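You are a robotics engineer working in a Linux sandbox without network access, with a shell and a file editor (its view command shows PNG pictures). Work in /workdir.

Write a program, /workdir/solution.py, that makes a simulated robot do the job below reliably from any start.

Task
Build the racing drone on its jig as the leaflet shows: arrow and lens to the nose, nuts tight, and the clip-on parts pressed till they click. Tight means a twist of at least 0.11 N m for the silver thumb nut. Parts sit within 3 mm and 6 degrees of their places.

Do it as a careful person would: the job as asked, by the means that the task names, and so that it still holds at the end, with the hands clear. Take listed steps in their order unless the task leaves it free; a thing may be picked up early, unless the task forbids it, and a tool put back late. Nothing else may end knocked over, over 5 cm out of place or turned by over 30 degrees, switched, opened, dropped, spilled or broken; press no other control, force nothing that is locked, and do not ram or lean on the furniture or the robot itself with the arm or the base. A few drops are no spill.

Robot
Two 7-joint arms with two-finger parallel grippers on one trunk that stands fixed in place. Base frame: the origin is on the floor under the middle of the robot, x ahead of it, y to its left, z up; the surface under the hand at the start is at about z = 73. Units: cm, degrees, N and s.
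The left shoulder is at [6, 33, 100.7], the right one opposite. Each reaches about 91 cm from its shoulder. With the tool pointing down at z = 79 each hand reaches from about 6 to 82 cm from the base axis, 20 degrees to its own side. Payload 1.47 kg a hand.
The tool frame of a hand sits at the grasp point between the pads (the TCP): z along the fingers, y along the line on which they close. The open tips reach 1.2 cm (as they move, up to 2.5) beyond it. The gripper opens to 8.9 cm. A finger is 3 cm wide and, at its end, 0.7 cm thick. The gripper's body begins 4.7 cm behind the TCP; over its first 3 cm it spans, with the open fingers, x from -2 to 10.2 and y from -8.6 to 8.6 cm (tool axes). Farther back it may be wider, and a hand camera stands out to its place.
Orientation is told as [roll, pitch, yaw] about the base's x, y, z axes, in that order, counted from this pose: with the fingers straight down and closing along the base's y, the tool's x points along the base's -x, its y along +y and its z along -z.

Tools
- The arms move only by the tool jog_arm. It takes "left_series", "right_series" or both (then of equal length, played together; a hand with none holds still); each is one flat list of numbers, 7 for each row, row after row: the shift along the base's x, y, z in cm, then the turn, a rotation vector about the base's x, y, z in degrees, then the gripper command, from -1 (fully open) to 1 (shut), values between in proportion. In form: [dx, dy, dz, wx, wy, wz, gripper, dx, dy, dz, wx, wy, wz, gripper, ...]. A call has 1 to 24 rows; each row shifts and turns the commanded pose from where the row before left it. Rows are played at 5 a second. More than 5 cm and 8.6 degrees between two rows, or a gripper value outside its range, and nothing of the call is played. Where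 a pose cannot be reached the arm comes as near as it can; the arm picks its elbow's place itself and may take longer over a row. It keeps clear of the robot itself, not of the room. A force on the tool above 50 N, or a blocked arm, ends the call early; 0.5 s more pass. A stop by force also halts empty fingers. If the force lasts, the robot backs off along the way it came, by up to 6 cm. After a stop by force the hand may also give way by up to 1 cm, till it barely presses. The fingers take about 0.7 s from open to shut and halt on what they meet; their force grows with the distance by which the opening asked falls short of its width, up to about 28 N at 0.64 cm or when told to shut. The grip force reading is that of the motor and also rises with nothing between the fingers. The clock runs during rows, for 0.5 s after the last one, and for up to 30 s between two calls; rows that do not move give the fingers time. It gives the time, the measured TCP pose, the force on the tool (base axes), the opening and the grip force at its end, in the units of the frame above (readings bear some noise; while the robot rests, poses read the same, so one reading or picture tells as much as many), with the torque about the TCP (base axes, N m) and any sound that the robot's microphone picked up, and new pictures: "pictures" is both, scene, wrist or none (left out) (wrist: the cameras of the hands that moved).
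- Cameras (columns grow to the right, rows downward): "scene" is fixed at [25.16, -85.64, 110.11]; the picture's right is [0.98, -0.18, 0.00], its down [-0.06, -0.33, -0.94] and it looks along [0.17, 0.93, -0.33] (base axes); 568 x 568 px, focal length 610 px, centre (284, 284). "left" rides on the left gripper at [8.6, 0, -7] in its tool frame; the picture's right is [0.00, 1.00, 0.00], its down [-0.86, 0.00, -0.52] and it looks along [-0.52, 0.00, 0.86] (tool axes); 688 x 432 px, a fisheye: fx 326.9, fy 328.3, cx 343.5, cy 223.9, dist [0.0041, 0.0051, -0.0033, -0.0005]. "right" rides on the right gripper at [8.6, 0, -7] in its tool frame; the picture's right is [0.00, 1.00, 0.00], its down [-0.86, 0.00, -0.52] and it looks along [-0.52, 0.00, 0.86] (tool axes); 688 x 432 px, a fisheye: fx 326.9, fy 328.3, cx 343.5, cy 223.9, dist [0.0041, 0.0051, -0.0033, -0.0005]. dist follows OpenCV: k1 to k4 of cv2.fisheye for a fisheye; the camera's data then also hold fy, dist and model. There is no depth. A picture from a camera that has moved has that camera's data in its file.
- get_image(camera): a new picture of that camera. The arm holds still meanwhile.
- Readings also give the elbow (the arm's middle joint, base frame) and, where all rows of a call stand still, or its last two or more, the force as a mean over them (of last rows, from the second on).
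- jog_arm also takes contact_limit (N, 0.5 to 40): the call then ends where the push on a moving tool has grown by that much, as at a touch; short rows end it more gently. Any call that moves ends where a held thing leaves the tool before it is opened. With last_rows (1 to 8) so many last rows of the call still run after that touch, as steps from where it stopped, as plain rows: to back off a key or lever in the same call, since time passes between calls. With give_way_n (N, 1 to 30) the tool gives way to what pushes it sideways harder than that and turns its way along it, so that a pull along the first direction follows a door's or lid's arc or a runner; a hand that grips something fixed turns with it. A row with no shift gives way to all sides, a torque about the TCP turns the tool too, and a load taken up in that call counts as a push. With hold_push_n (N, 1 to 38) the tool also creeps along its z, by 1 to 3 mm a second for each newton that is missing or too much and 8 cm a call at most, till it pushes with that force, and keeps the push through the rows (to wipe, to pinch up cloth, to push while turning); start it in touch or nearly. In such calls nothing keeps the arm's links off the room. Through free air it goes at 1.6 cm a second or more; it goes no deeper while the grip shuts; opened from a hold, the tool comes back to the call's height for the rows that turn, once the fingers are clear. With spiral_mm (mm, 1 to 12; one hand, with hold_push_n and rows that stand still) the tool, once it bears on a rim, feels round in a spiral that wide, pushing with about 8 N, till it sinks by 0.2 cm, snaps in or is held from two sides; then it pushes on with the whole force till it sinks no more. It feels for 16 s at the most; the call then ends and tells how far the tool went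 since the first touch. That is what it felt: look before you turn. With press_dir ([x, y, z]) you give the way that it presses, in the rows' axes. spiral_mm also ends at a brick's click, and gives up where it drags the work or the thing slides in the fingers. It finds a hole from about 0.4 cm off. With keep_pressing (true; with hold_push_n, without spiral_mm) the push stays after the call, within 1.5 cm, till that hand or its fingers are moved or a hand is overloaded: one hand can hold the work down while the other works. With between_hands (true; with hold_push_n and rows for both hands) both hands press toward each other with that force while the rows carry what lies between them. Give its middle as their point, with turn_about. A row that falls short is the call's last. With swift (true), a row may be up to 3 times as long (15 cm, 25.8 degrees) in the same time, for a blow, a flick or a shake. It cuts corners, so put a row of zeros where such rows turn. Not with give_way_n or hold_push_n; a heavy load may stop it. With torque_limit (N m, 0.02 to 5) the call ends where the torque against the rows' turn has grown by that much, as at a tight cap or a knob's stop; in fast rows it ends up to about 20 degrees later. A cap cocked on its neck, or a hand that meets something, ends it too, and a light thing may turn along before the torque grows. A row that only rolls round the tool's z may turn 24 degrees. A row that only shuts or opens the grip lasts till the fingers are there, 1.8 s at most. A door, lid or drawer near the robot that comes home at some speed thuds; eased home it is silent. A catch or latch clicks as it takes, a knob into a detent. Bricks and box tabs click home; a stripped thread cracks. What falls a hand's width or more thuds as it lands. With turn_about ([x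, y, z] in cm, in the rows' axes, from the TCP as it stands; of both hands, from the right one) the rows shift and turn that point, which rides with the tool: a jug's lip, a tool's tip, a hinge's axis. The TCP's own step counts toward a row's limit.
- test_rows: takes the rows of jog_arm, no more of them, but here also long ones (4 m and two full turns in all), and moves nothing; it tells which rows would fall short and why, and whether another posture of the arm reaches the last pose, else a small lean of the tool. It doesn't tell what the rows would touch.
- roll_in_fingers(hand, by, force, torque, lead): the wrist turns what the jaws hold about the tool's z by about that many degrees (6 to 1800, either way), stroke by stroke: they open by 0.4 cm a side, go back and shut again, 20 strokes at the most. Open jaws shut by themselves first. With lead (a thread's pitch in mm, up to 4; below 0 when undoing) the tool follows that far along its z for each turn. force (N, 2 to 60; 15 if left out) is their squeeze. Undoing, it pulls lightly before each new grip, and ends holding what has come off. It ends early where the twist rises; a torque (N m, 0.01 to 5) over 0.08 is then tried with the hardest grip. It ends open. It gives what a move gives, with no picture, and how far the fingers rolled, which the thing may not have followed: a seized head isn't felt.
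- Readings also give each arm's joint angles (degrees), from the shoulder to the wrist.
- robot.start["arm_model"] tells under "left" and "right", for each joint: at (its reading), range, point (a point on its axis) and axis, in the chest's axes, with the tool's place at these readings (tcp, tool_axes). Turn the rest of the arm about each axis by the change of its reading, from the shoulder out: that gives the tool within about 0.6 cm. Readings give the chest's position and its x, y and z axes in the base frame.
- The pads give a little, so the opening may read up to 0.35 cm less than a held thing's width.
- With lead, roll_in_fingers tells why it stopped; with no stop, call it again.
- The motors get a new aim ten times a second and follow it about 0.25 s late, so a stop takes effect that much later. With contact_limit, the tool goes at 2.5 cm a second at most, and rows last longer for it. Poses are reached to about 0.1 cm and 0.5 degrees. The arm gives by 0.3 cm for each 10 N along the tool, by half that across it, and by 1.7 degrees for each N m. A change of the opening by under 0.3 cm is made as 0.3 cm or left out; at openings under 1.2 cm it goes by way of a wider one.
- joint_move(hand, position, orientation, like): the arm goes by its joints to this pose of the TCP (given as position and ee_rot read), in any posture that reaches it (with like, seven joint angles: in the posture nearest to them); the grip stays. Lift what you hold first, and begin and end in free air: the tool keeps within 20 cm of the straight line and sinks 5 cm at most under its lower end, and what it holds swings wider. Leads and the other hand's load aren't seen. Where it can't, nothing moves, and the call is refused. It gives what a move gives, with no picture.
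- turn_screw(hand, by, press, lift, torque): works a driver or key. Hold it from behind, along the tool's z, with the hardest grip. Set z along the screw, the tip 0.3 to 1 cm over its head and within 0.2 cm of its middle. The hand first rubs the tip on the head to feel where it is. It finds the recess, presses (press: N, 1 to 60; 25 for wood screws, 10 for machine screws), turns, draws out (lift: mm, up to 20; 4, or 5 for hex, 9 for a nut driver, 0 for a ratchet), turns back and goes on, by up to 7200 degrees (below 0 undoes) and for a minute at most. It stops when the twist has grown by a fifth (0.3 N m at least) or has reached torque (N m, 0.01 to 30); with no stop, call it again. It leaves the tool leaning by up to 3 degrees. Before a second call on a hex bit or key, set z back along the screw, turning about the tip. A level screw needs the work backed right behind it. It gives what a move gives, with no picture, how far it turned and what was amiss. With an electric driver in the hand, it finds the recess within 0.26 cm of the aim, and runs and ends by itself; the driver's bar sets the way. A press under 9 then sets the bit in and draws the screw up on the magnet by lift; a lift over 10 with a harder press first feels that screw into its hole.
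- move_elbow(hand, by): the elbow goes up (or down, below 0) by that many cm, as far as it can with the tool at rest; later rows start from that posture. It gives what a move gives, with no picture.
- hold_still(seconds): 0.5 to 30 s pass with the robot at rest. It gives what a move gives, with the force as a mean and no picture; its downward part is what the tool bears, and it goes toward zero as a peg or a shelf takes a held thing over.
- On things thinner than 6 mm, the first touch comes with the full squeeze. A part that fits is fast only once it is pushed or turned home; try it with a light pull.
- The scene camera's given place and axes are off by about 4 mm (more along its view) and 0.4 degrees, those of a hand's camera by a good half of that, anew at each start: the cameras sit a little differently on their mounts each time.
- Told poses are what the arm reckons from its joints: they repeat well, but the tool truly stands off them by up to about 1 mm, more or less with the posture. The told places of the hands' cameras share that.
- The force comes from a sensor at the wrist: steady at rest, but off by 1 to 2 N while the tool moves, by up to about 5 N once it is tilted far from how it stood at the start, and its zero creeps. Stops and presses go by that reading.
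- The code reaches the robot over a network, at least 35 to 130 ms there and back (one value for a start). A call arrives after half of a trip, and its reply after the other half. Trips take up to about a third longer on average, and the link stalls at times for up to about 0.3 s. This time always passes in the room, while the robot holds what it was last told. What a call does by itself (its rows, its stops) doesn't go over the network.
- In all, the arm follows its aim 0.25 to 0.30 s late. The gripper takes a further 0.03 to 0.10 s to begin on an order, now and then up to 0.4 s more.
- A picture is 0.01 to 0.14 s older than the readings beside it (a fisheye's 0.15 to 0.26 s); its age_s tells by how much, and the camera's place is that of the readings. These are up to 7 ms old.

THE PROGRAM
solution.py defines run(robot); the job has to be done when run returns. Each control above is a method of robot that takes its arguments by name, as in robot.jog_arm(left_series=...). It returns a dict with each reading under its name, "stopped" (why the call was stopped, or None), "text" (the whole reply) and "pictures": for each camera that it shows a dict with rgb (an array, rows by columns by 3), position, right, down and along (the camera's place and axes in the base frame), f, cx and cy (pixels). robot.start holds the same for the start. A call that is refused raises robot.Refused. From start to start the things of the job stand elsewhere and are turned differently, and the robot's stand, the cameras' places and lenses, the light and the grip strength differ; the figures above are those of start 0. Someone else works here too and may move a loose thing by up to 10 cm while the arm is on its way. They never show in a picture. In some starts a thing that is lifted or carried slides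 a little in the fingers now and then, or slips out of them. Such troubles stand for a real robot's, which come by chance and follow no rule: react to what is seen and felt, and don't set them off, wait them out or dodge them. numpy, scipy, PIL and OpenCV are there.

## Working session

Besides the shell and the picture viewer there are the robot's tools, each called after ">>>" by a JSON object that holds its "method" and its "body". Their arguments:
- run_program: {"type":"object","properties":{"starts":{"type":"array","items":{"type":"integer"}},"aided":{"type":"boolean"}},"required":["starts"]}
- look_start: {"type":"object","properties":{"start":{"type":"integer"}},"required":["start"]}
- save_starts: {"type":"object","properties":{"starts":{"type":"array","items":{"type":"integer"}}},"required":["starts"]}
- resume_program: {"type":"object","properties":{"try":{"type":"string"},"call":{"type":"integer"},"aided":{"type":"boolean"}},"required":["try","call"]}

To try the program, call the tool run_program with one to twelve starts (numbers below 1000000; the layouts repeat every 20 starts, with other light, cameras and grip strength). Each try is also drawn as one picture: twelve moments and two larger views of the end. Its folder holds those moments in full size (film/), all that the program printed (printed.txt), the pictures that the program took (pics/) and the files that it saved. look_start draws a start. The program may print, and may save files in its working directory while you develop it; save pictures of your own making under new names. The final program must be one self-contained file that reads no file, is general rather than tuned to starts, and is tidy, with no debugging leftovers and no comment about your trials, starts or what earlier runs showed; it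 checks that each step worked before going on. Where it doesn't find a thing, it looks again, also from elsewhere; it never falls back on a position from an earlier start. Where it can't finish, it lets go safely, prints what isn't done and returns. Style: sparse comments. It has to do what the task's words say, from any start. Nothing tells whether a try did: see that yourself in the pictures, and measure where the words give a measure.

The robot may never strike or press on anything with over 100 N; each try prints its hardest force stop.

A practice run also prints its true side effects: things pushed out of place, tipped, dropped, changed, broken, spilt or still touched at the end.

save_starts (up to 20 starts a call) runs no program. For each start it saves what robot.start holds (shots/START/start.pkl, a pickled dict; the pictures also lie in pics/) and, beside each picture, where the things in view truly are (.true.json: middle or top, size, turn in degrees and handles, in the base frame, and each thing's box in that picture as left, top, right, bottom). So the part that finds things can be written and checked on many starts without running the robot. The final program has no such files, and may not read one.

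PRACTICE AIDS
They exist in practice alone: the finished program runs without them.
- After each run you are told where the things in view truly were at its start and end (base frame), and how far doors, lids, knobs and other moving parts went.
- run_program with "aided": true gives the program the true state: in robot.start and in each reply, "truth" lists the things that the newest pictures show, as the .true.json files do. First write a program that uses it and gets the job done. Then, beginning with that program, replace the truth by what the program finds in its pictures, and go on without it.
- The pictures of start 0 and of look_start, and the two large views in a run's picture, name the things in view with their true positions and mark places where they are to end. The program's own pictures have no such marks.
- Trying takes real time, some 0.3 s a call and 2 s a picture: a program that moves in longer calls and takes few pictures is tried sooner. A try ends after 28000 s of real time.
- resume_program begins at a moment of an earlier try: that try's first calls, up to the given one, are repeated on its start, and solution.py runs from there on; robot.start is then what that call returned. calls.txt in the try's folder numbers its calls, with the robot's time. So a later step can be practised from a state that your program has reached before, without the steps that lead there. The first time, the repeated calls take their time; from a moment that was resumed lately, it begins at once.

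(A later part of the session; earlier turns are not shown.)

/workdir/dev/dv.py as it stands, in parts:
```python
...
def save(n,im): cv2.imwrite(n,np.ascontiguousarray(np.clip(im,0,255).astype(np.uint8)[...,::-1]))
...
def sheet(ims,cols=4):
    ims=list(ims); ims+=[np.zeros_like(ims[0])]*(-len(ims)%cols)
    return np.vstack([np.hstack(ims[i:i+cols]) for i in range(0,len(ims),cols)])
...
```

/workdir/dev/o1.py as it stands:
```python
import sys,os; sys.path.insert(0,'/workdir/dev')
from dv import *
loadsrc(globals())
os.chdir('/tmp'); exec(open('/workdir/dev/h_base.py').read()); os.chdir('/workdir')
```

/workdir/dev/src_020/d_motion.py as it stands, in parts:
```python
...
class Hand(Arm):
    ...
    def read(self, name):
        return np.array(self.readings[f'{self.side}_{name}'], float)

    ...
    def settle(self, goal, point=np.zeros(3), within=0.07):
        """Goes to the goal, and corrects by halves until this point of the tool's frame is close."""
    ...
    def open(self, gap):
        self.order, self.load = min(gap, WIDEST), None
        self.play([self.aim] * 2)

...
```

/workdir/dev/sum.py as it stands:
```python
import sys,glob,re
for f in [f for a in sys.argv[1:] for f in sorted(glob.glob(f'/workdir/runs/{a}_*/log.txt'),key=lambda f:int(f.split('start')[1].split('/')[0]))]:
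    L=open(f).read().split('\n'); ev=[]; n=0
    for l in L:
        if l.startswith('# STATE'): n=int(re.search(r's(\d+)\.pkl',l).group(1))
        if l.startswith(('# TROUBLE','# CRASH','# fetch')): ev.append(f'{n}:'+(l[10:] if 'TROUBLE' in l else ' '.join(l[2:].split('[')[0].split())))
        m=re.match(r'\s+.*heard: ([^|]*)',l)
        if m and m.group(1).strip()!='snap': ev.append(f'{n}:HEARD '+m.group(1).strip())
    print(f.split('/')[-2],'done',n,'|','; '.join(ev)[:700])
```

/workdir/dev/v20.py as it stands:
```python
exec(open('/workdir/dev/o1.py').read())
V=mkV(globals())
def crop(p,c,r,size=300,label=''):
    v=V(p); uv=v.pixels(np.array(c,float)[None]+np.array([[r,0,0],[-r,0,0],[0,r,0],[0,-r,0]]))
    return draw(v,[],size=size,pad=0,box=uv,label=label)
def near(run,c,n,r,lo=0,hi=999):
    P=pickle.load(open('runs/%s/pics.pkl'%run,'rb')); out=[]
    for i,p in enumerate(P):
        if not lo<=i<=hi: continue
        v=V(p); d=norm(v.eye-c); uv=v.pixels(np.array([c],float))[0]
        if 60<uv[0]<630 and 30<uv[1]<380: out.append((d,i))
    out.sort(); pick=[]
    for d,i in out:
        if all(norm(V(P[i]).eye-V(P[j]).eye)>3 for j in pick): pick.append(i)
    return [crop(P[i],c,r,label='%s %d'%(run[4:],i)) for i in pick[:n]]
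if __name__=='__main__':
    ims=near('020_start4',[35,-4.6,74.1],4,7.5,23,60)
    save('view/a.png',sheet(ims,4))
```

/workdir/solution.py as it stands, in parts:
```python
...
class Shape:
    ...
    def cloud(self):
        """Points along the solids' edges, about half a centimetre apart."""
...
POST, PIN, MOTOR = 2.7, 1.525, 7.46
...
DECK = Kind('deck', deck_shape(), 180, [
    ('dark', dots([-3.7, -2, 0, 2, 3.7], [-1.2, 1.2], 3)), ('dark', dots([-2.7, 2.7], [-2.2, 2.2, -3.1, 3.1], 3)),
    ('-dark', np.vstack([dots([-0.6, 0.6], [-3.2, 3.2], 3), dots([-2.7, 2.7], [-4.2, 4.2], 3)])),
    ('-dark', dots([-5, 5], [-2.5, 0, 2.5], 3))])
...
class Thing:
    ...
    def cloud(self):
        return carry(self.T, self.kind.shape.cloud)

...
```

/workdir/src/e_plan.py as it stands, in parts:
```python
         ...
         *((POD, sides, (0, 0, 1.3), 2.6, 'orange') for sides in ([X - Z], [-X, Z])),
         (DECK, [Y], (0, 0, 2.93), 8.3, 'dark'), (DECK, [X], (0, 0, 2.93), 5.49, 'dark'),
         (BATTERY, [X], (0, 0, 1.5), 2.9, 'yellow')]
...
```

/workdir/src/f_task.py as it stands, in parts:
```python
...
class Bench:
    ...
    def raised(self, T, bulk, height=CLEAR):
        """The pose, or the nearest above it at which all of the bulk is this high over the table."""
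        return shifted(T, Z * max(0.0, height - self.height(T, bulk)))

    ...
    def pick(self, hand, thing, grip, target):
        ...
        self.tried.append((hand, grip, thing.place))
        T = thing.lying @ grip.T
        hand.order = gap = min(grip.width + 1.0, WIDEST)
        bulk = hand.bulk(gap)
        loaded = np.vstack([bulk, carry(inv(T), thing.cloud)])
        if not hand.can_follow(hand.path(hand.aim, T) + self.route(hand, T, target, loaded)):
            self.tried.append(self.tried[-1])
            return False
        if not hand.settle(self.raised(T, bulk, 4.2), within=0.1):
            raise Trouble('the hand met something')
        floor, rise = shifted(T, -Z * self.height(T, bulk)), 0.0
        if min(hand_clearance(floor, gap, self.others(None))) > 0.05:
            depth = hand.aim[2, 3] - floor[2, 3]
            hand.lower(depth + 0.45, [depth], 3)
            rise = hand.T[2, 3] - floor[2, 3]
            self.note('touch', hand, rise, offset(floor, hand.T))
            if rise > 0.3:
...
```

```bash
cd /workdir && python - <<'EOF'
def sub(f,a,b):
    s=open(f).read(); assert s.count(a)==1,(f,a,s.count(a)); open(f,'w').write(s.replace(a,b))
sub('src/e_plan.py',"(DECK, [X], (0, 0, 2.93), 5.49, 'dark'),","(DECK, [X], (-POST, 0, 2.93), 6.78, 'dark'),")
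sub('src/f_task.py',"if not hand.settle(self.raised(T, bulk, 4.2), within=0.1):","if not hand.settle(self.raised(T, bulk, max(4.2, thing.cloud[:, 2].max() - self.level + 0.8)), within=0.1):")
EOF
python dev/build.py h_base.py h_t1.py && python -c "
import runpy,time; t=time.time(); g=runpy.run_path('solution.py'); print(time.time()-t)
for k,v in g['GRIPS'].items():
    if k.better and 'deck' in k.name: print(g['key'](k),k.lies[2,:3].round(2),[(x.pitch,int(x.short),round(float(x.cost))) for x in sorted(v,key=lambda x:x.cost) if x.direct][:6],len(v))
"; rm -f log.txt; grep -A14 CRASH runs/022_start20/log.txt | grep -E '^[A-Za-z<].*(Error|Trouble)'; python dev/build.py h_base.py h_e2.py; cat src/d_motion.py
```

```text
1962 lines
3.6845543384552
deck#1 [ 0.   -1.    0.07] [(-10, -12, 5), (0, -22, 6), (-32, 0, 6), (-20, -12, 7), (32, 12, 10), (20, 22, 10)] 18
deck#2 [-0.94 -0.    0.34] [(-10, 0, 2), (0, -12, 3), (-20, 0, 4), (10, -12, 5), (0, 22, 6), (32, 0, 6)] 18
1929 lines


# ---------------------------------------------------------------- the robot

class Trouble(Exception):
    """A step didn't go as planned; the caller looks again and tries anew."""


def split_turn(T):
    """The tool's yaw, and the rotation vector by which it leans."""
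    axis = np.cross(-Z, T[:3, 2])
    lean = unit(axis) * np.degrees(np.arctan2(norm(axis), -T[2, 2]))
    return yaw_of(rot(-lean) @ T[:3, :3] @ DOWN), lean


class Arm:
    """An arm's kinematics."""

    def __init__(self, start, side):
        model = start['arm_model'][side]
        chest = frame_of(start['chest position'], start['chest axes'])
        self.at, self.limits = np.array(model['at'], float), np.array(model['range'], float)
        self.points, self.axes = carry(chest, model['point']), unit(np.array(model['axis']) @ chest[:3, :3].T)
        self.tcp = chest @ frame_of(model['tcp'], model['tool_axes'])
        self.shoulder = self.points[0]
        self.bases = np.array([carry(chest, start['arm_model'][s]['point'][0])[:2] for s in ('left', 'right')])

    def forward(self, joints):
        R, t = np.eye(3), np.zeros(3)
        points, axes = np.zeros((2, 7, 3))
        for i, turn in enumerate(rot(self.axes * (joints - self.at)[:, None])):
            points[i], axes[i] = R @ self.points[i] + t, R @ self.axes[i]
            R, t = R @ turn, t + R @ (self.points[i] - turn @ self.points[i])
        return pose(t, R) @ self.tcp, points, axes

    def bearing(self, T):
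        return float(np.degrees(np.arctan2(*(T[:3, 3] - self.shoulder)[1::-1])))

    def distance(self, T):
        return norm((T[:3, 3] - self.shoulder)[:2])

    def twist(self, T):
        """How far the camera's side of the hand is turned away from straight outward."""
        return wrap(split_turn(T)[0] - 180 - self.bearing(T))

    def posture(self, T):
        """The joint angles, with the elbow straight above, that reach the pose; None if there are none."""
        joints = np.array([self.bearing(T) * np.sign(self.axes[0, 2]), 20, 0, 100, 0, 60,
                           -self.twist(T) * np.sign(self.axes[6] @ self.tcp[:3, 2])])
        free = [0, 1, 3, 4, 5, 6]
        for _ in range(30):
            now, points, axes = self.forward(joints)
            miss = np.r_[T[:3, 3] - now[:3, 3], 20 * np.radians(rotvec(T[:3, :3] @ now[:3, :3].T))]
            if np.abs(miss).max() < 0.03:
                inside = (joints > self.limits[:, 0] + 6) & (joints < self.limits[:, 1] - 6)
                return joints if inside.all() else None
            J = np.vstack([np.cross(axes, now[:3, 3] - points).T, 20 * axes.T])[:, free]
            step = np.degrees(J.T @ np.linalg.solve(J @ J.T + 0.5 * np.eye(6), miss))
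            joints[free] += step * min(1, 25 / np.abs(step).max())
        return None

    def reaches(self, T):
        wrist = carry(T, [[0, 0, 0], [0, 0, -27]])[:, None, :2]
        return (np.linalg.norm(wrist - self.bases, axis=-1).min() > 16 and abs(self.twist(T)) < 163
                and self.distance(T) < 88 and self.posture(shifted(T, heading(self.bearing(T)) * 1.5)) is not None)

    def path(self, start, goal):
        """Poses from start to goal, one for each row; the wrist turns the way that its range allows."""
        (yaw, lean), (end_yaw, end_lean) = split_turn(start), split_turn(goal)
        turn = wrap(end_yaw - yaw)
        if abs(turn) > 20:
            turn = self.twist(goal) - self.twist(start) + wrap(self.bearing(goal) - self.bearing(start))
        shift = goal[:3, 3] - start[:3, 3]
        count = int(max(norm(shift) / 3.5, (abs(turn) + norm(end_lean - lean)) / 7.5)) + 1
        nearest = min(25, self.distance(start), self.distance(goal))
        poses = []
        for s in np.arange(1, count + 1) / count:
            T = pose(start[:3, 3] + s * shift, rot(lean + s * (end_lean - lean)) @ tool(yaw + s * turn))
            poses.append(shifted(T, heading(self.bearing(T)) * max(nearest - self.distance(T), 0)))
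        return poses


class Hand(Arm):
    """An arm with its gripper and camera. aim is the commanded pose; load is the held part, in the tool's frame."""

    def __init__(self, robot, readings, side):
        super().__init__(robot.start, side)
        self.robot, self.readings, self.side = robot, readings, side
        self.aim, self.order = self.T, self.gap
        self.load, self.width, self.clicks = None, 0.0, 0
        picture = robot.start['pictures'][side]
        self.mount = inv(self.T) @ frame_of(picture['position'], [picture[k] for k in ('right', 'down', 'along')])

    def read(self, name):
        return np.array(self.readings[f'{self.side}_{name}'], float)

    @property
    def T(self):
        turn = Rotation.from_euler('xyz', self.read('ee_rot'), degrees=True).as_matrix()
        return pose(self.read('position'), turn @ DOWN)

    @property
    def gap(self):
        return float(self.read('finger_gap'))

    def bulk(self, gap=None):
        """Points that bound the hand and its load, in the tool's frame."""
        parts = [fingers(self.gap if gap is None else gap).corners, BODY.cloud]
        return np.vstack(parts + ([carry(self.load.T, self.load.kind.shape.corners)] if self.load else []))

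    def call(self, name, **arguments):
        try:
            reply = getattr(self.robot, name)(**arguments)
        except self.robot.Refused as refusal:
            raise Trouble(f'{name} was refused: {refusal}') from refusal
        self.readings.update(reply)
        self.clicks += any(sound in str(reply.get('heard')) for sound in ('snap', 'click'))
        return reply

    def series(self, poses):
        way = [self.aim] + poses
        grip = np.clip(1 - 2 * self.order / WIDEST, -1, 1)
        rows = [np.r_[b[:3, 3] - a[:3, 3], rotvec(b[:3, :3] @ a[:3, :3].T), grip] for a, b in zip(way, way[1:])]
        return {self.side + '_series': np.ravel(rows).tolist()}

    def can_follow(self, poses):
        try:
            return 'fall short' not in self.robot.test_rows(**self.series(poses[::-1][::len(poses) // 24 + 1][::-1]))['text']
        except self.robot.Refused:
            return True

    def play(self, poses, **options):
        """Plays one row for each pose; tells whether they ran to their end."""
        rows = []
        for a, b in zip([self.aim] + poses, poses):
            step = offset(a, b)
            count = int(max(norm(step[:3]) / 4.8, norm(step[3:]) / 8.4)) + 1
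            rows += [nudged(a, step * k / count) for k in range(1, count)] + [b]
        for first in range(0, len(rows), 24):
            part = rows[first:first + 24]
            stopped = self.call('jog_arm', **self.series(part), **options)['stopped']
            self.aim = part[-1]
            if stopped or 'hold_push_n' in options:
                self.aim = shifted(self.aim, Z * (self.T[2, 3] - self.aim[2, 3]))
            miss = offset(self.aim, self.T)
            short = norm(miss[:3]) > 0.5 or norm(miss[3:]) > 3
            if short:
                self.aim = self.T
            if self.load and (self.gap < 0.7 * self.width or 'left the tool' in (stopped or '')):
                name, self.load = self.load.kind.name, None
                raise Trouble(f'the {name} slipped out of the fingers')
            if stopped or short:
                return False
        return True

    def follow(self, poses, rest=1, **options):
        return self.play(poses + poses[-1:] * rest, **options)

    def go(self, goal, **options):
        return self.follow(self.path(self.aim, goal), **options)

    def settle(self, goal, point=np.zeros(3), within=0.07):
        """Goes to the goal, and corrects by halves until this point of the tool's frame is close."""
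        for _ in range(4):
            if not self.go(goal, rest=2):
                return False
            miss = carry(goal, point) - carry(self.T, point)
            if norm(miss * [1, 1, 0.4]) < within and norm(offset(self.T, goal)[3:]) < 0.7:
                return True
            self.aim = nudged(self.aim, offset(self.aim, self.T) * (0.8 if norm(miss) > 0.2 else 0.5))
        return self.go(goal)

    def lower(self, depth, marks, limit):
        """Goes straight down until it touches, slowly near the marked depths; tells whether it touched."""
        poses, done = [], 0.0
        while done < depth:
            done = min(done + (0.13 if any(-0.6 < done - mark < 0.3 for mark in marks) else 0.45), depth)
            poses.append(shifted(self.aim, -Z * done))
        return not self.play(poses, contact_limit=limit)

    def press(self, force):
        """Presses down; aiming a little inward offsets the way the arm gives, so that the push is straight."""
        way = unit(-Z - 0.25 * heading(self.bearing(self.aim)))
        self.play([self.aim] * 12, hold_push_n=force, press_dir=way.tolist())

    def feel_in(self):
        self.play([self.aim] * 12, hold_push_n=10, press_dir=[0, 0, -1], spiral_mm=3)
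        self.aim = self.T

    def jump(self, goal):
        """Goes by the joints, which also brings the elbow back to its best place."""
        joints = self.posture(goal)
        angles = Rotation.from_matrix(goal[:3, :3] @ DOWN).as_euler('xyz', degrees=True)
        try:
            reply = self.call('joint_move', hand=self.side, position=goal[:3, 3].tolist(), orientation=angles.tolist(),
                              **({} if joints is None else {'like': joints.tolist()}))
        except Trouble:
            return False
        self.aim = self.T if reply['stopped'] else goal
        return not reply['stopped']

    def open(self, gap):
        self.order, self.load = min(gap, WIDEST), None
        self.play([self.aim] * 2)

    def shut(self):
        self.order = 0.0
        self.play([self.aim] * 2)

    def look(self):
        picture = self.robot.get_image(camera=self.side)['pictures'][self.side]
        return View(picture, self)
```

>>> {"method": "run_program", "body": {"starts": [40,42,44,56,57,59,47,49]}}

```text
start 40: the program ran to its end; ended at 1564 s after 547 calls; force stops 0; side effects: none; picture: runs/023_start40/film.png
truly, at the start (base frame, cm): red motor arm middle [34.0, 32.0, 74.5], turned -77.0 degrees; blue motor arm middle [38.4, -20.7, 74.5], turned 179.0 degrees; red motor arm middle [75.0, 40.7, 74.5], turned -65.0 degrees; blue motor arm middle [40.9, 0.9, 74.5], turned -178.0 degrees; gold clamp plate middle [57.9, 29.1, 74.3], turned -107.0 degrees; green speed board middle [66.2, 39.9, 73.4], turned 169.0 degrees; purple flight board middle [47.5, 30.3, 73.4], turned -33.0 degrees; drone top deck middle [44.7, -13.0, 74.7], turned -179.0 degrees; orange camera pod middle [32.7, 14.6, 74.3], turned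 37.0 degrees; green antenna mount middle [32.0, 20.6, 73.9], turned -174.0 degrees; silver thumb nut middle [33.7, 9.7, 73.6], turned -15.0 degrees; silver thumb nut middle [51.8, -0.3, 73.6], turned 22.0 degrees; silver thumb nut middle [52.5, -12.0, 73.6], turned 124.0 degrees; silver thumb nut middle [64.9, -5.7, 73.6], turned 76.0 degrees; yellow clip-in battery middle [63.0, 14.2, 74.6], turned -165.0 degrees; red quick-release propeller middle [44.3, 45.9, 73.8], turned -14.0 degrees
truly, at the end (base frame, cm): red motor arm middle [53.4, 8.0, 76.2], turned -46.0 degrees; blue motor arm middle [53.4, 18.1, 76.2], turned 47.0 degrees; red motor arm middle [43.4, 17.9, 76.2], turned 136.0 degrees; blue motor arm middle [43.5, 8.0, 76.2], turned -135.0 degrees; gold clamp plate middle [48.5, 13.1, 75.4], turned -90.0 degrees; green speed board middle [48.5, 13.1, 76.0], turned 90.0 degrees; purple flight board middle [48.5, 13.1, 76.8], turned -90.0 degrees; drone top deck middle [48.5, 13.1, 77.3], turned -90.0 degrees; orange camera pod middle [42.1, 13.1, 76.1], turned -90.0 degrees; green antenna mount middle [54.3, 13.1, 77.7], turned -90.0 degrees; silver thumb nut middle [51.2, 10.4, 79.3], turned -50.0 degrees; silver thumb nut middle [45.8, 10.4, 79.3], turned -37.0 degrees; silver thumb nut middle [45.8, 15.8, 79.3], turned 121.0 degrees; silver thumb nut middle [51.2, 15.8, 79.3], turned 66.0 degrees; yellow clip-in battery middle [48.5, 13.1, 80.3], turned -90.0 degrees; red quick-release propeller middle [55.5, 4.3, 77.9], turned -65.0 degrees
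the antenna won't go on
the camera pod has slid in the fingers
The drone is built.

start 42: the program ran to its end; ended at 1439 s after 506 calls; force stops 0; side effects: none; picture: runs/023_start42/film.png
truly, at the start (base frame, cm): red motor arm middle [26.4, 17.0, 74.5], turned -64.0 degrees; blue motor arm middle [25.1, -20.7, 74.5], turned -79.0 degrees; red motor arm middle [28.5, 33.2, 74.5], turned 87.0 degrees; blue motor arm middle [34.3, -15.5, 74.5], turned -92.0 degrees; gold clamp plate middle [52.1, 26.6, 74.3], turned -68.0 degrees; green speed board middle [41.4, 29.9, 73.4], turned -108.0 degrees; purple flight board middle [35.3, 19.0, 73.4], turned -32.0 degrees; drone top deck middle [45.8, -14.9, 74.7], turned 89.0 degrees; orange camera pod middle [34.4, 36.6, 74.3], turned -15.0 degrees; green antenna mount middle [25.9, -4.1, 73.9], turned -138.0 degrees; silver thumb nut middle [35.2, -25.0, 73.6], turned -179.0 degrees; silver thumb nut middle [47.7, 15.4, 73.6], turned 157.0 degrees; silver thumb nut middle [25.4, -11.3, 73.6], turned 163.0 degrees; silver thumb nut middle [61.1, -7.8, 73.6], turned -17.0 degrees; yellow clip-in battery middle [60.4, 11.5, 74.6], turned 9.0 degrees; red quick-release propeller middle [35.6, 51.6, 73.8], turned 106.0 degrees
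truly, at the end (base frame, cm): red motor arm middle [48.5, -1.9, 76.2], turned -44.0 degrees; blue motor arm middle [48.4, 8.0, 76.2], turned 45.0 degrees; red motor arm middle [38.4, 8.0, 76.2], turned 135.0 degrees; blue motor arm middle [38.5, -1.9, 76.2], turned -135.0 degrees; gold clamp plate middle [43.5, 3.0, 75.4], turned -90.0 degrees; drone top deck middle [43.4, 3.0, 77.3], turned 90.0 degrees; orange camera pod middle [37.2, 3.0, 76.1], turned -90.0 degrees; green antenna mount middle [49.3, 3.0, 77.7], turned -90.0 degrees; silver thumb nut middle [40.8, 5.7, 79.3], turned 166.0 degrees; silver thumb nut middle [40.8, 0.3, 79.3], turned 85.0 degrees; silver thumb nut middle [46.2, 5.7, 79.3], turned 163.0 degrees; silver thumb nut middle [46.2, 0.3, 79.3], turned -120.0 degrees; yellow clip-in battery middle [43.4, 3.0, 80.3], turned 90.0 degrees; red quick-release propeller middle [36.1, 10.1, 77.9], turned 26.0 degrees; blue quick-release propeller middle [52.4, 11.2, 77.9], turned 56.0 degrees; red quick-release propeller middle [52.6, -4.7, 77.9], turned 85.0 degrees
the grip on the nut is amiss
The drone is built.

start 44: the program ran to its end; ended at 1494 s after 521 calls; force stops 0; side effects: none; picture: runs/023_start44/film.png
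truly, at the start (base frame, cm): red motor arm middle [33.4, 34.6, 74.5], turned 82.0 degrees; blue motor arm middle [29.7, -14.0, 74.5], turned -75.0 degrees; red motor arm middle [38.7, 33.8, 74.5], turned 90.0 degrees; blue motor arm middle [41.3, -5.7, 74.5], turned -104.0 degrees; gold clamp plate middle [56.8, 37.3, 74.3], turned -123.0 degrees; green speed board middle [50.9, 28.0, 73.4], turned 147.0 degrees; purple flight board middle [30.8, 16.6, 73.4], turned -49.0 degrees; drone top deck middle [55.5, -14.0, 74.7], turned 15.0 degrees; orange camera pod middle [30.6, 2.0, 74.3], turned -25.0 degrees; green antenna mount middle [43.7, 29.4, 73.9], turned -101.0 degrees; silver thumb nut middle [65.2, 17.7, 73.6], turned 18.0 degrees; silver thumb nut middle [54.4, -0.6, 73.6], turned -112.0 degrees; silver thumb nut middle [58.8, -4.5, 73.6], turned 140.0 degrees; silver thumb nut middle [68.1, -17.3, 73.6], turned -88.0 degrees; yellow clip-in battery middle [67.9, 26.3, 74.6], turned 173.0 degrees; red quick-release propeller middle [36.6, 50.1, 73.8], turned 19.0 degrees
truly, at the end (base frame, cm): red motor arm middle [43.4, 17.9, 76.2], turned 136.0 degrees; blue motor arm middle [53.4, 18.1, 76.2], turned 46.0 degrees; red motor arm middle [53.4, 8.1, 76.2], turned -45.0 degrees; blue motor arm middle [43.5, 8.1, 76.2], turned -135.0 degrees; gold clamp plate middle [48.5, 13.0, 75.4], turned -180.0 degrees; green speed board middle [48.5, 13.0, 76.0], turned 90.0 degrees; purple flight board middle [48.5, 13.0, 76.8], turned -90.0 degrees; drone top deck middle [48.5, 13.0, 77.3], turned 90.0 degrees; orange camera pod middle [42.1, 13.0, 76.1], turned -90.0 degrees; green antenna mount middle [54.3, 13.1, 77.7], turned 89.0 degrees; silver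 thumb nut middle [51.2, 10.3, 79.3], turned -30.0 degrees; silver thumb nut middle [45.8, 10.3, 79.3], turned -147.0 degrees; silver thumb nut middle [51.1, 15.7, 79.3], turned 111.0 degrees; silver thumb nut middle [45.7, 15.7, 79.3], turned -86.0 degrees; yellow clip-in battery middle [48.5, 13.0, 80.3], turned 90.0 degrees; red quick-release propeller middle [56.1, 4.1, 77.9], turned -34.0 degrees
the flight board is no longer where it was
The drone is built.

start 56: the program ran to its end; ended at 1685 s after 636 calls; force stops 0; side effects: none; picture: runs/023_start56/film.png
truly, at the start (base frame, cm): red motor arm middle [33.8, 35.1, 74.5], turned -95.0 degrees; blue motor arm middle [29.6, -13.4, 74.5], turned 55.0 degrees; red motor arm middle [37.9, 22.4, 74.5], turned -161.0 degrees; blue motor arm middle [37.6, -3.5, 74.5], turned -178.0 degrees; gold clamp plate middle [49.4, 26.9, 74.3], turned -102.0 degrees; green speed board middle [46.3, 38.4, 73.4], turned -57.0 degrees; purple flight board middle [55.2, 39.4, 73.4], turned -17.0 degrees; drone top deck middle [42.1, -12.4, 74.7], turned 50.0 degrees; orange camera pod middle [22.5, 9.5, 74.3], turned -40.0 degrees; green antenna mount middle [58.8, 17.1, 73.9], turned 42.0 degrees; silver thumb nut middle [28.9, 9.4, 73.6], turned 105.0 degrees; silver thumb nut middle [29.8, 5.4, 73.6], turned 61.0 degrees; silver thumb nut middle [58.4, 8.1, 73.6], turned 2.0 degrees; silver thumb nut middle [48.1, -20.6, 73.6], turned 115.0 degrees; yellow clip-in battery middle [54.4, -14.7, 74.6], turned -7.0 degrees; red quick-release propeller middle [32.8, 50.4, 73.8], turned 47.0 degrees
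truly, at the end (base frame, cm): red motor arm middle [38.6, 13.0, 76.2], turned 135.0 degrees; blue motor arm middle [38.5, 3.1, 76.2], turned -135.0 degrees; gold clamp plate middle [43.5, 8.0, 75.4], turned -90.0 degrees; drone top deck middle [43.5, 8.0, 77.3], turned 90.0 degrees; orange camera pod middle [37.2, 8.0, 76.1], turned -90.0 degrees; silver thumb nut middle [40.8, 10.7, 79.3], turned 77.0 degrees; yellow clip-in battery middle [43.5, 8.0, 80.3], turned -90.0 degrees; red quick-release propeller middle [31.5, 49.5, 73.8], turned 27.0 degrees; blue quick-release propeller middle [36.3, 0.7, 77.9], turned 85.0 degrees; red quick-release propeller middle [52.9, 51.9, 73.8], turned -91.0 degrees; blue quick-release propeller middle [50.1, -37.3, 73.8], turned -176.0 degrees
the red arm slipped out of the fingers
the deck has slid in the fingers
the nut slipped out of the fingers
the red propeller slipped out of the fingers
the fingers met something
the fingers met something
the fingers met something
the fingers met something
the fingers met something
the red propeller could not be put in
Not done: red propeller, blue propeller, red propeller

start 57: the program ran to its end; ended at 1518 s after 516 calls; force stops 0; side effects: none; picture: runs/023_start57/film.png
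truly, at the start (base frame, cm): red motor arm middle [32.3, 30.8, 74.5], turned 89.0 degrees; blue motor arm middle [34.1, -15.0, 74.5], turned -39.0 degrees; red motor arm middle [41.8, 35.3, 74.5], turned 122.0 degrees; blue motor arm middle [48.2, -16.0, 74.5], turned 175.0 degrees; gold clamp plate middle [65.3, 29.5, 74.3], turned -77.0 degrees; green speed board middle [28.7, 51.8, 73.4], turned 98.0 degrees; purple flight board middle [55.1, 42.5, 73.4], turned -91.0 degrees; drone top deck middle [58.8, -8.1, 74.7], turned -90.0 degrees; orange camera pod middle [55.6, 29.5, 74.3], turned -117.0 degrees; green antenna mount middle [46.0, -21.2, 73.9], turned 165.0 degrees; silver thumb nut middle [39.6, 25.8, 73.6], turned 121.0 degrees; silver thumb nut middle [51.4, -8.4, 73.6], turned -120.0 degrees; silver thumb nut middle [35.0, 18.5, 73.6], turned -84.0 degrees; silver thumb nut middle [67.7, -0.4, 73.6], turned 66.0 degrees; yellow clip-in battery middle [65.1, 12.9, 74.6], turned -8.0 degrees; red quick-release propeller middle [40.1, 55.0, 73.8], turned -77.0 degrees
truly, at the end (base frame, cm): red motor arm middle [43.6, 18.1, 76.2], turned 134.0 degrees; blue motor arm middle [53.3, 18.1, 76.2], turned 47.0 degrees; red motor arm middle [53.4, 8.1, 76.3], turned -46.0 degrees; blue motor arm middle [43.5, 8.1, 76.2], turned -135.0 degrees; gold clamp plate middle [48.4, 13.0, 75.4], turned -90.0 degrees; green speed board middle [48.4, 13.1, 76.0], turned 90.0 degrees; purple flight board middle [48.4, 13.1, 76.8], turned -90.0 degrees; drone top deck middle [48.5, 13.1, 77.3], turned -90.0 degrees; orange camera pod middle [42.1, 13.0, 76.1], turned -90.0 degrees; green antenna mount middle [54.3, 13.1, 77.7], turned 0.0 degrees; silver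 thumb nut middle [51.2, 10.4, 79.3], turned 32.0 degrees; silver thumb nut middle [51.2, 15.8, 79.3], turned -118.0 degrees; silver thumb nut middle [45.8, 10.4, 79.3], turned -115.0 degrees; silver thumb nut middle [45.8, 15.8, 79.3], turned 35.0 degrees; yellow clip-in battery middle [48.5, 13.1, 80.3], turned -90.0 degrees; red quick-release propeller middle [55.3, 5.4, 77.9], turned -123.0 degrees
the grip on the red arm is amiss
the antenna slipped out of the fingers
The drone is built.

start 59: the program ran to its end; ended at 1660 s after 622 calls; force stops 0; side effects: none; picture: runs/023_start59/film.png
truly, at the start (base frame, cm): red motor arm middle [29.4, 31.5, 74.5], turned -84.0 degrees; blue motor arm middle [33.3, -15.6, 74.5], turned -97.0 degrees; red motor arm middle [47.1, 28.3, 74.5], turned 116.0 degrees; blue motor arm middle [44.5, -24.0, 74.5], turned -93.0 degrees; gold clamp plate middle [58.9, 28.1, 74.3], turned -112.0 degrees; green speed board middle [37.4, 27.4, 73.4], turned 161.0 degrees; purple flight board middle [53.4, 18.4, 73.4], turned 1.0 degrees; drone top deck middle [56.0, -23.1, 74.7], turned 158.0 degrees; orange camera pod middle [31.9, 19.9, 74.3], turned -124.0 degrees; green antenna mount middle [44.3, 14.1, 74.0], turned 163.0 degrees; silver thumb nut middle [64.5, 13.1, 73.6], turned 31.0 degrees; silver thumb nut middle [31.4, 11.7, 73.6], turned -170.0 degrees; silver thumb nut middle [67.8, -6.0, 73.6], turned -5.0 degrees; silver thumb nut middle [63.5, -19.1, 73.6], turned 98.0 degrees; yellow clip-in battery middle [63.5, 5.2, 74.6], turned 61.0 degrees; red quick-release propeller middle [40.4, 48.2, 73.8], turned -79.0 degrees
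truly, at the end (base frame, cm): red motor arm middle [53.4, -2.0, 76.2], turned -45.0 degrees; blue motor arm middle [43.4, -1.8, 76.2], turned -136.0 degrees; red motor arm middle [43.5, 7.9, 76.2], turned 137.0 degrees; blue motor arm middle [53.5, 8.0, 76.2], turned 45.0 degrees; gold clamp plate middle [48.5, 3.0, 75.4], turned 180.0 degrees; green speed board middle [48.5, 3.0, 76.0], turned 90.0 degrees; purple flight board middle [48.5, 3.0, 76.8], turned -90.0 degrees; drone top deck middle [48.5, 3.0, 77.3], turned 90.0 degrees; orange camera pod middle [42.2, 3.1, 76.1], turned -91.0 degrees; green antenna mount middle [54.3, 3.0, 77.7], turned -90.0 degrees; silver thumb nut middle [45.8, 0.3, 79.3], turned -31.0 degrees; silver thumb nut middle [51.2, 0.3, 79.3], turned 113.0 degrees; silver thumb nut middle [51.2, 5.7, 79.3], turned -9.0 degrees; silver thumb nut middle [45.8, 5.7, 79.3], turned 95.0 degrees; yellow clip-in battery middle [48.5, 3.0, 80.3], turned 90.0 degrees; red quick-release propeller middle [39.3, 11.2, 77.9], turned -124.0 degrees
the grip on the red arm is amiss
the antenna won't go on
the antenna has slid in the fingers
The drone is built.

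start 47: the program ran to its end; ended at 1669 s after 609 calls; force stops 1, the hardest at 50 N; side effects: none; picture: runs/023_start47/film.png
truly, at the start (base frame, cm): red motor arm middle [30.0, 30.9, 74.5], turned -108.0 degrees; blue motor arm middle [29.8, -3.5, 74.5], turned -81.0 degrees; red motor arm middle [39.2, 27.9, 74.5], turned -117.0 degrees; blue motor arm middle [43.2, -7.1, 74.5], turned -180.0 degrees; gold clamp plate middle [54.2, 26.0, 74.3], turned -89.0 degrees; green speed board middle [64.6, 22.9, 73.4], turned 68.0 degrees; purple flight board middle [63.9, 1.5, 73.4], turned 23.0 degrees; drone top deck middle [39.1, -15.1, 74.7], turned -161.0 degrees; orange camera pod middle [30.1, 17.5, 74.3], turned 97.0 degrees; green antenna mount middle [53.4, -3.4, 73.9], turned -6.0 degrees; silver thumb nut middle [58.2, -11.6, 73.6], turned -36.0 degrees; silver thumb nut middle [64.9, -20.8, 73.6], turned -96.0 degrees; silver thumb nut middle [66.5, -15.7, 73.6], turned 53.0 degrees; silver thumb nut middle [63.0, -7.0, 73.6], turned -156.0 degrees; yellow clip-in battery middle [53.5, 38.5, 74.6], turned 161.0 degrees; red quick-release propeller middle [33.2, 49.6, 73.8], turned -179.0 degrees
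truly, at the end (base frame, cm): red motor arm middle [43.5, 13.0, 76.2], turned 136.0 degrees; blue motor arm middle [53.3, 13.1, 76.2], turned 47.0 degrees; red motor arm middle [53.4, 3.1, 76.2], turned -46.0 degrees; blue motor arm middle [43.5, 3.1, 76.2], turned -136.0 degrees; gold clamp plate middle [48.5, 8.0, 75.4], turned -90.0 degrees; green speed board middle [48.5, 8.0, 76.0], turned 90.0 degrees; purple flight board middle [48.5, 8.0, 76.8], turned -90.0 degrees; drone top deck middle [48.5, 8.0, 77.3], turned -90.0 degrees; orange camera pod middle [42.1, 8.0, 76.1], turned -90.0 degrees; green antenna mount middle [54.3, 8.0, 77.7], turned -90.0 degrees; silver thumb nut middle [45.8, 10.7, 79.3], turned -111.0 degrees; silver thumb nut middle [51.2, 10.7, 79.3], turned 55.0 degrees; yellow clip-in battery middle [48.5, 8.0, 80.3], turned 90.0 degrees; red quick-release propeller middle [57.3, 0.8, 77.9], turned 115.0 degrees; blue quick-release propeller middle [56.1, 17.1, 77.9], turned 146.0 degrees; red quick-release propeller middle [39.7, 16.8, 77.9], turned -154.0 degrees
the grip on the battery is amiss
the red propeller has slid in the fingers
the red propeller won't go on
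The drone is built.

start 49: the program ran to its end; ended at 1530 s after 564 calls; force stops 0; side effects: none; picture: runs/023_start49/film.png
truly, at the start (base frame, cm): red motor arm middle [52.1, 32.4, 74.5], turned 69.0 degrees; blue motor arm middle [46.7, -8.4, 74.5], turned -109.0 degrees; red motor arm middle [47.8, 5.7, 74.5], turned 55.0 degrees; blue motor arm middle [53.6, -12.3, 74.5], turned -87.0 degrees; gold clamp plate middle [73.0, 29.0, 74.3], turned -93.0 degrees; green speed board middle [60.7, 26.8, 73.4], turned 65.0 degrees; purple flight board middle [80.8, 21.4, 73.4], turned 92.0 degrees; drone top deck middle [71.4, -10.5, 74.7], turned -88.0 degrees; orange camera pod middle [54.7, 21.8, 74.3], turned 8.0 degrees; green antenna mount middle [43.3, 31.2, 73.9], turned 52.0 degrees; silver thumb nut middle [63.3, -7.6, 73.6], turned -67.0 degrees; silver thumb nut middle [59.4, -15.8, 73.6], turned 159.0 degrees; silver thumb nut middle [61.7, -22.7, 73.6], turned 49.0 degrees; silver thumb nut middle [79.8, 1.4, 73.6], turned -75.0 degrees; yellow clip-in battery middle [80.0, 10.8, 74.6], turned 99.0 degrees; red quick-release propeller middle [53.3, 49.8, 73.8], turned -83.0 degrees
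truly, at the end (base frame, cm): red motor arm middle [58.4, 12.9, 76.2], turned 137.0 degrees; blue motor arm middle [68.3, 13.1, 76.2], turned 47.0 degrees; red motor arm middle [68.4, 3.1, 76.2], turned -44.0 degrees; blue motor arm middle [58.5, 3.1, 76.2], turned -135.0 degrees; gold clamp plate middle [63.4, 8.0, 75.4], turned -90.0 degrees; green speed board middle [63.4, 8.0, 76.0], turned 90.0 degrees; purple flight board middle [63.4, 8.0, 76.8], turned -90.0 degrees; drone top deck middle [63.5, 8.1, 77.3], turned -90.0 degrees; orange camera pod middle [57.1, 8.1, 76.1], turned -90.0 degrees; green antenna mount middle [69.3, 8.1, 77.7], turned 88.0 degrees; silver thumb nut middle [60.8, 5.4, 79.3], turned -99.0 degrees; silver thumb nut middle [66.2, 10.8, 79.3], turned 154.0 degrees; silver thumb nut middle [60.8, 10.8, 79.3], turned 48.0 degrees; silver thumb nut middle [66.2, 5.4, 79.3], turned -105.0 degrees; yellow clip-in battery middle [63.5, 8.1, 80.3], turned 90.0 degrees; red quick-release propeller middle [54.3, 16.2, 77.9], turned -125.0 degrees
the grip on the blue propeller is amiss
The drone is built.
```

```bash
cd /workdir; python dev/sum.py 023
```

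```text
023_start40 done 19 | 7:fetch antenna right 0 0; 7:the antenna won't go on; 8:the camera pod has slid in the fingers
023_start42 done 19 | 2:fetch blue arm left 0 0; 7:fetch antenna left 0 0; 12:the grip on the nut is amiss
023_start44 done 19 | 2:fetch blue arm left 0 0; 6:the flight board is no longer where it was; 7:fetch antenna left 0 0; 14:fetch battery left 20 0
023_start47 done 19 | 7:fetch antenna right 0 0; 14:the grip on the battery is amiss; 18:the red propeller has slid in the fingers; 18:the red propeller won't go on
023_start49 done 19 | 6:fetch flight board left 20 0; 9:fetch deck right 0 0; 11:fetch nut left 32 0; 12:fetch nut right 0 0; 14:fetch battery left 20 0; 15:the grip on the blue propeller is amiss; 17:fetch blue propeller right 32 0
023_start56 done 16 | 2:fetch blue arm left 0 0; 3:the red arm slipped out of the fingers; 7:fetch antenna left 0 0; 9:the deck has slid in the fingers; 13:HEARD thud; 13:the nut slipped out of the fingers; 16:the red propeller slipped out of the fingers; 16:the fingers met something; 16:the fingers met something; 16:the fingers met something; 16:the fingers met something; 16:the fingers met something
023_start57 done 19 | 1:the grip on the red arm is amiss; 7:the antenna slipped out of the fingers
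023_start59 done 19 | 1:the grip on the red arm is amiss; 7:fetch antenna right 32 0; 7:the antenna won't go on; 7:the antenna has slid in the fingers
```

```bash
cd /workdir && L=runs/023_start56/log.txt; n=$(grep -n 'red propeller slipped' $L | head -1 | cut -d: -f1); sed -n "$((n-10)),$((n+3))p" $L | cut -c1-170; echo ...; awk -v n=$n 'NR>n+3' $L | grep -v refine | grep -v ' pic \|joint_move' | sed -n '1,200p' | grep -B8 -m2 'fingers met' | cut -c1-170; awk -v n=$n 'NR>n && / pic /{p=$3} NR>n && /^# spot/{print p,$0}' $L | cut -c1-150 | head
```

```text
465 pic 112
# spot red propeller score 1.01 sup 0.80 [31.89 50.95 72.97] 66.6
466 left jog_arm {'left_series': 5} -> [31.93 50.93 79.65] [  0.1   0.1 -53.5] F[ 0.   0.2 -1. ] M[-0.04  0.02 -0.01] gap 2.35 
467 left jog_arm {'left_series': 8, 'contact_limit': 3} -> [31.99 50.94 76.25] [  0.1   0.1 -53.4] F[ 0.   0.2 -1. ] M[-0.03  0.02 -0.01] gap 2.35 
468 left jog_arm {'left_series': 2} -> [31.99 50.94 76.27] [  0.1   0.1 -53.4] F[-0.1  0.2 -1. ] M[-0.03  0.01 -0.01] gap 2.35 
469 left jog_arm {'left_series': 2} -> [31.99 50.94 76.27] [  0.1   0.1 -53.4] F[-0.2  0.2 -1. ] M[-0.03  0.   -0.01] gap 1.35 
# grip gap 1.35 [-0.04  0.09  0.   -0.04  0.14  0.01]
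470 pic 113
# load sup 0.81/197 [-0.05  0.08  0.   -0.19 -0.09 -0.01] sup 0.82/197 [-0.05  0.08  0.01 -0.21 -0.11  0.01]
471 left jog_arm {'left_series': 24} -> [37.16 37.23 85.79] [  0.1   0.4 -75.3] F[ 0.2  0.  -0.9] M[-0.02  0.05 -0.01] gap 0.00 stopped in row 9 (left hand): the held thi
# TROUBLE the red propeller slipped out of the fingers
472 left jog_arm {'left_series': 2} -> [37.14 37.21 85.77] [  0.1   0.4 -75.4] F[ 0.   0.3 -0.9] M[-0.05  0.03 -0.01] gap 2.00 
473 left jog_arm {'left_series': 3} -> [37.13 37.17 85.97] [  0.1   0.4 -75.4] F[-0.1  0.3 -1. ] M[-0.05  0.   -0.01] gap 2.00 
474 left jog_arm {'left_series': 2} -> [37.18 37.2  85.99] [  0.1   0.4 -75.4] F[-0.3  0.2 -1.1] M[-0.04 -0.01 -0.01] gap 8.88 
...
475 left jog_arm {'left_series': 2} -> [37.13 37.21 88.23] [  0.1   0.4 -75.4] F[-0.3  0.3 -1.3] M[-0.04 -0.03 -0.02] gap 8.88 
# survey 3 of 3 8
# step red propeller left 0
# spot red propeller score 1.01 sup 0.48 [31.37 48.13 72.97] 9.6 red propeller:0.48/1.01
496 left jog_arm {'left_series': 5} -> [31.43 48.12 79.74] [   0.1    0.1 -140.4] F[-0.5  0.  -1. ] M[ 0.   -0.06 -0.01] gap 2.35 
497 left jog_arm {'left_series': 8, 'contact_limit': 3} -> [31.39 48.18 76.74] [   0.1    0.1 -140.4] F[-0.2  0.  -0.9] M[ 0.01 -0.01 -0.01] gap 2.35 stopped in row 8 (le
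# TROUBLE the fingers met something
--
499 left jog_arm {'left_series': 5} -> [31.38 48.12 86.04] [   0.1    0.1 -140.4] F[-0.3  0.2 -1.3] M[-0.03 -0.02 -0.01] gap 2.35 
500 left jog_arm {'left_series': 2} -> [31.38 48.12 86.04] [   0.1    0.1 -140.4] F[-0.4  0.1 -1.3] M[-0.01 -0.03 -0.01] gap 8.83 
501 left jog_arm {'left_series': 2} -> [31.37 48.12 88.25] [   0.1    0.1 -140.4] F[-0.3  0.2 -1.1] M[-0.03 -0.02 -0.01] gap 8.83 
# survey 3 of 3 8
# step red propeller left 0
# spot red propeller score 1.01 sup 0.47 [31.31 48.22 72.97] 10.7 red propeller:0.47/1.01
522 left jog_arm {'left_series': 5} -> [31.29 48.21 79.66] [   0.     0.  -169.2] F[ 0.   0.1 -1.1] M[-0.02  0.01 -0.01] gap 2.35 
523 left jog_arm {'left_series': 8, 'contact_limit': 3} -> [31.31 48.29 76.83] [  -0.1    0.  -169.2] F[-0.3  0.2 -0.4] M[-0.01  0.01 -0.01] gap 2.35 stopped in row 8 (le
# TROUBLE the fingers met something
122 # spot red propeller score 1.01 sup 0.48 [31.37 48.13 72.97] 9.6 red propeller:0.48/1.01
131 # spot red propeller score 1.01 sup 0.47 [31.31 48.22 72.97] 10.7 red propeller:0.47/1.01
140 # spot red propeller score 1.01 sup 0.47 [31.5  48.54 72.97] 11.0 red propeller:0.47/1.01
149 # spot red propeller score 1.00 sup 0.51 [31.77 48.06 72.97] 10.6 red propeller:0.51/1.00
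158 # spot red propeller score 1.01 sup 0.45 [31.42 48.49 72.97] 10.2 red propeller:0.45/1.01
```

```bash
cd /workdir && cat > dev/v25.py <<'EOF'
exec(open('/workdir/dev/v20.py').read().split("if __name__")[0])
P=pickle.load(open('runs/023_start56/pics.pkl','rb'))
ims=[crop(P[i],[31.5,48.5,73.8],7,400,str(i)) for i in (112,122,131)]+[crop(P[i],[31.5,48.5,73.8],2.5,400,str(i)) for i in (112,122,131)]
save('view/a.png',sheet(ims,3))
EOF
python dev/v25.py
```

```text
(no output)
```

View /workdir/view/a.png

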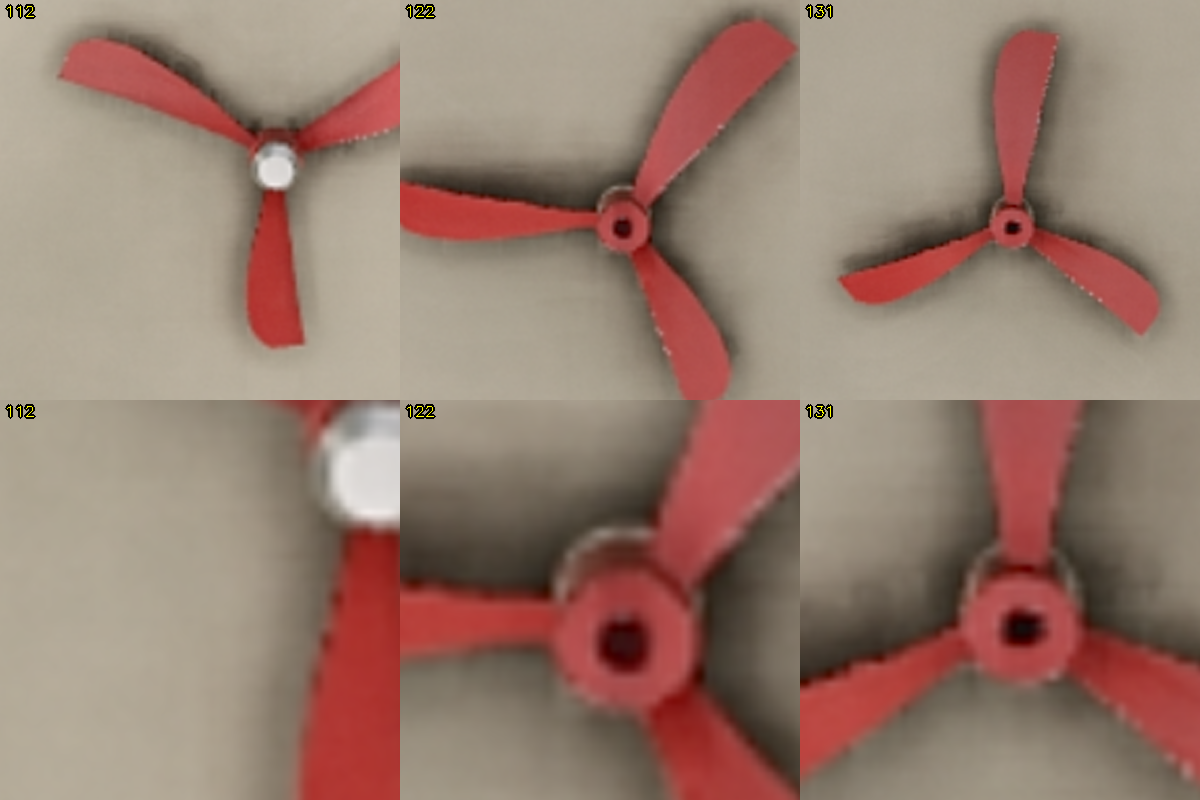

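```bash
cd /workdir && L=runs/023_start47/log.txt; n=$(grep -n "red propeller won't" $L | head -1 | cut -d: -f1); m=$(grep -n "red propeller has slid" $L | head -1 | cut -d: -f1); sed -n "$((m-4)),$((n))p" $L | grep -E '^#|force on the tool' | cut -c1-150 | head -60
```

```text
# load sup 0.62/156 [ 0.    0.01  0.01 -0.05 -0.02 -0.39] sup 0.87/157 [-0.18  0.02  0.21 -0.01 -1.23  0.32]
# TROUBLE the red propeller has slid in the fingers
# step red propeller left 0
# spot red propeller score 1.01 sup 0.78 [57.48 55.78 72.99] 26.0 red propeller:0.78/1.01
# grip gap 1.37 [ 0.03 -0.05  0.02 -0.17 -0.1  -0.11]
# load sup 0.58/196 [ 0.1  -0.01  0.02  0.09  0.12 -0.76] sup 0.62/196 [-0.02  0.01  0.19  0.03 -0.21 -0.66]
# load sup 0.73/197 [ 0.01  0.02  0.01  0.    0.05 -0.01] sup 0.83/195 [-0.13  0.02  0.17 -0.14 -0.41  0.01]
# jig sup 0.83/211 [ 0.06  0.08 -0.01 -0.01 -0.04 -0.06]
# host sup 0.61/230 [-0.09 -0.03 -0.01 -0.03  0.19  0.49]
# aligned [ 0.01 -0.03  1.31  0.1  -0.07  0.06]
# lowered [ 0.01 -0.05  0.4   0.05  0.02  0.06] [-1.  -0.5  0.6]
# felt [-0.05 -0.18  0.4   0.39 -0.59 -0.74] [-0.7  0.2  1. ]
# load sup 0.67/194 [-0.01 -0.    0.    0.04 -0.13 -0.29] sup 0.82/194 [-0.15  0.    0.18 -0.43  0.01 -0.55]
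# jig sup 0.81/213 [ 0.08  0.08 -0.   -0.   -0.04 -0.01]
# host sup 0.51/226 [-0.06  0.03 -0.01 -0.01  0.11  0.65]
# aligned [-0.08  0.08  1.27  0.18 -0.04 -0.17]
# lowered [-0.07  0.07  0.94  0.18 -0.04 -0.17] [-1.1  0.2  1.3]
# felt [ 0.1   0.01  0.37  0.01 -0.36 -0.27] [-0.5  0.2  0.6]
# load sup 0.70/193 [ 0.01  0.01  0.01 -0.08  0.16 -0.44] sup 0.82/191 [-0.14  0.01  0.18 -0.27 -0.28 -0.49]
# jig sup 0.83/217 [ 0.09  0.05 -0.04  0.02 -0.06 -0.09]
# host sup 0.52/224 [-0.08 -0.01 -0.01  0.02  0.1   0.24]
# aligned [ 0.04 -0.14  1.33  0.04 -0.08  0.17]
# lowered [ 0.13 -0.13  0.43  0.04 -0.08  0.17] [-0.6  0.   0.3]
# felt [ 0.16 -0.18  0.43 -0.72 -0.14 -1.53] [-0.9  0.5 -0.1]
# load sup 0.71/198 [ 0.01  0.    0.    0.05 -0.23 -0.93] sup 0.83/197 [-0.14 -0.    0.17 -0.   -0.86 -0.87]
# jig sup 0.80/214 [ 0.1   0.07  0.   -0.02 -0.05 -0.11]
# host sup 0.49/225 [-0.1  -0.03 -0.01  0.01  0.15  0.06]
# aligned [-0.08 -0.03  1.25 -0.01  0.12  0.09]
# lowered [-0.04 -0.04  0.95 -0.01  0.12  0.19] [-0.8 -0.1  0.2]
# felt [-0.04 -0.24  0.39  0.71 -0.63 -0.71] [0.  0.5 0.8]
# load sup 0.67/201 [-0.02  0.    0.   -0.02 -0.2   0.17] sup 0.84/201 [-0.16  0.01  0.19 -0.55  0.16 -0.11]
# jig sup 0.81/209 [ 0.07  0.07 -0.01  0.   -0.04 -0.  ]
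# host sup 0.55/229 [-0.08  0.05 -0.01 -0.01  0.11  0.57]
# aligned [ 0.16  0.01  1.33 -0.04 -0.09 -0.1 ]
# lowered [ 0.13  0.05  0.41 -0.04 -0.09 -0.1 ] [-0.7  0.  -0.5]
# felt [ 0.03 -0.1   0.42  0.73 -0.7  -0.3 ] [-0.5  0.5  0.7]
# load sup 0.70/215 [ 0.02  0.03  0.01 -0.21  0.48 -0.67] sup 0.84/202 [-0.15  0.01  0.21 -0.47  0.21 -0.56]
# jig sup 0.81/215 [ 0.05  0.09  0.02 -0.01 -0.04  0.  ]
# host sup 0.48/223 [-0.06  0.03 -0.01 -0.01  0.13  0.65]
# aligned [-0.1   0.22  1.25 -0.02 -0.28 -0.02]
# lowered [-0.08  0.23  0.96 -0.02 -0.28 -0.02] [-0.6 -0.4 -0.2]
# felt [-0.01 -0.17  0.41 -0.07 -0.42 -0.22] [-0.6  0.5  2.6]
# load sup 0.71/217 [ 0.01 -0.02  0.01 -0.1   0.21 -0.35] sup 0.84/214 [-0.16 -0.02  0.21 -0.24 -0.39 -0.34]
# jig sup 0.79/206 [ 0.08  0.12  0.02 -0.02 -0.05 -0.08]
# host sup 0.51/228 [-0.07  0.04 -0.01 -0.    0.11  0.71]
# aligned [ 0.16 -0.22  1.28 -0.23  0.04  0.15]
# lowered [ 0.22 -0.23  0.96 -0.23  0.04  0.15] [-0.5 -0.1  0.2]
# felt [ 0.05  0.04  0.39 -0.1   0.    0.15] [-0.4 -0.2  0.4]
# TROUBLE the red propeller won't go on
```

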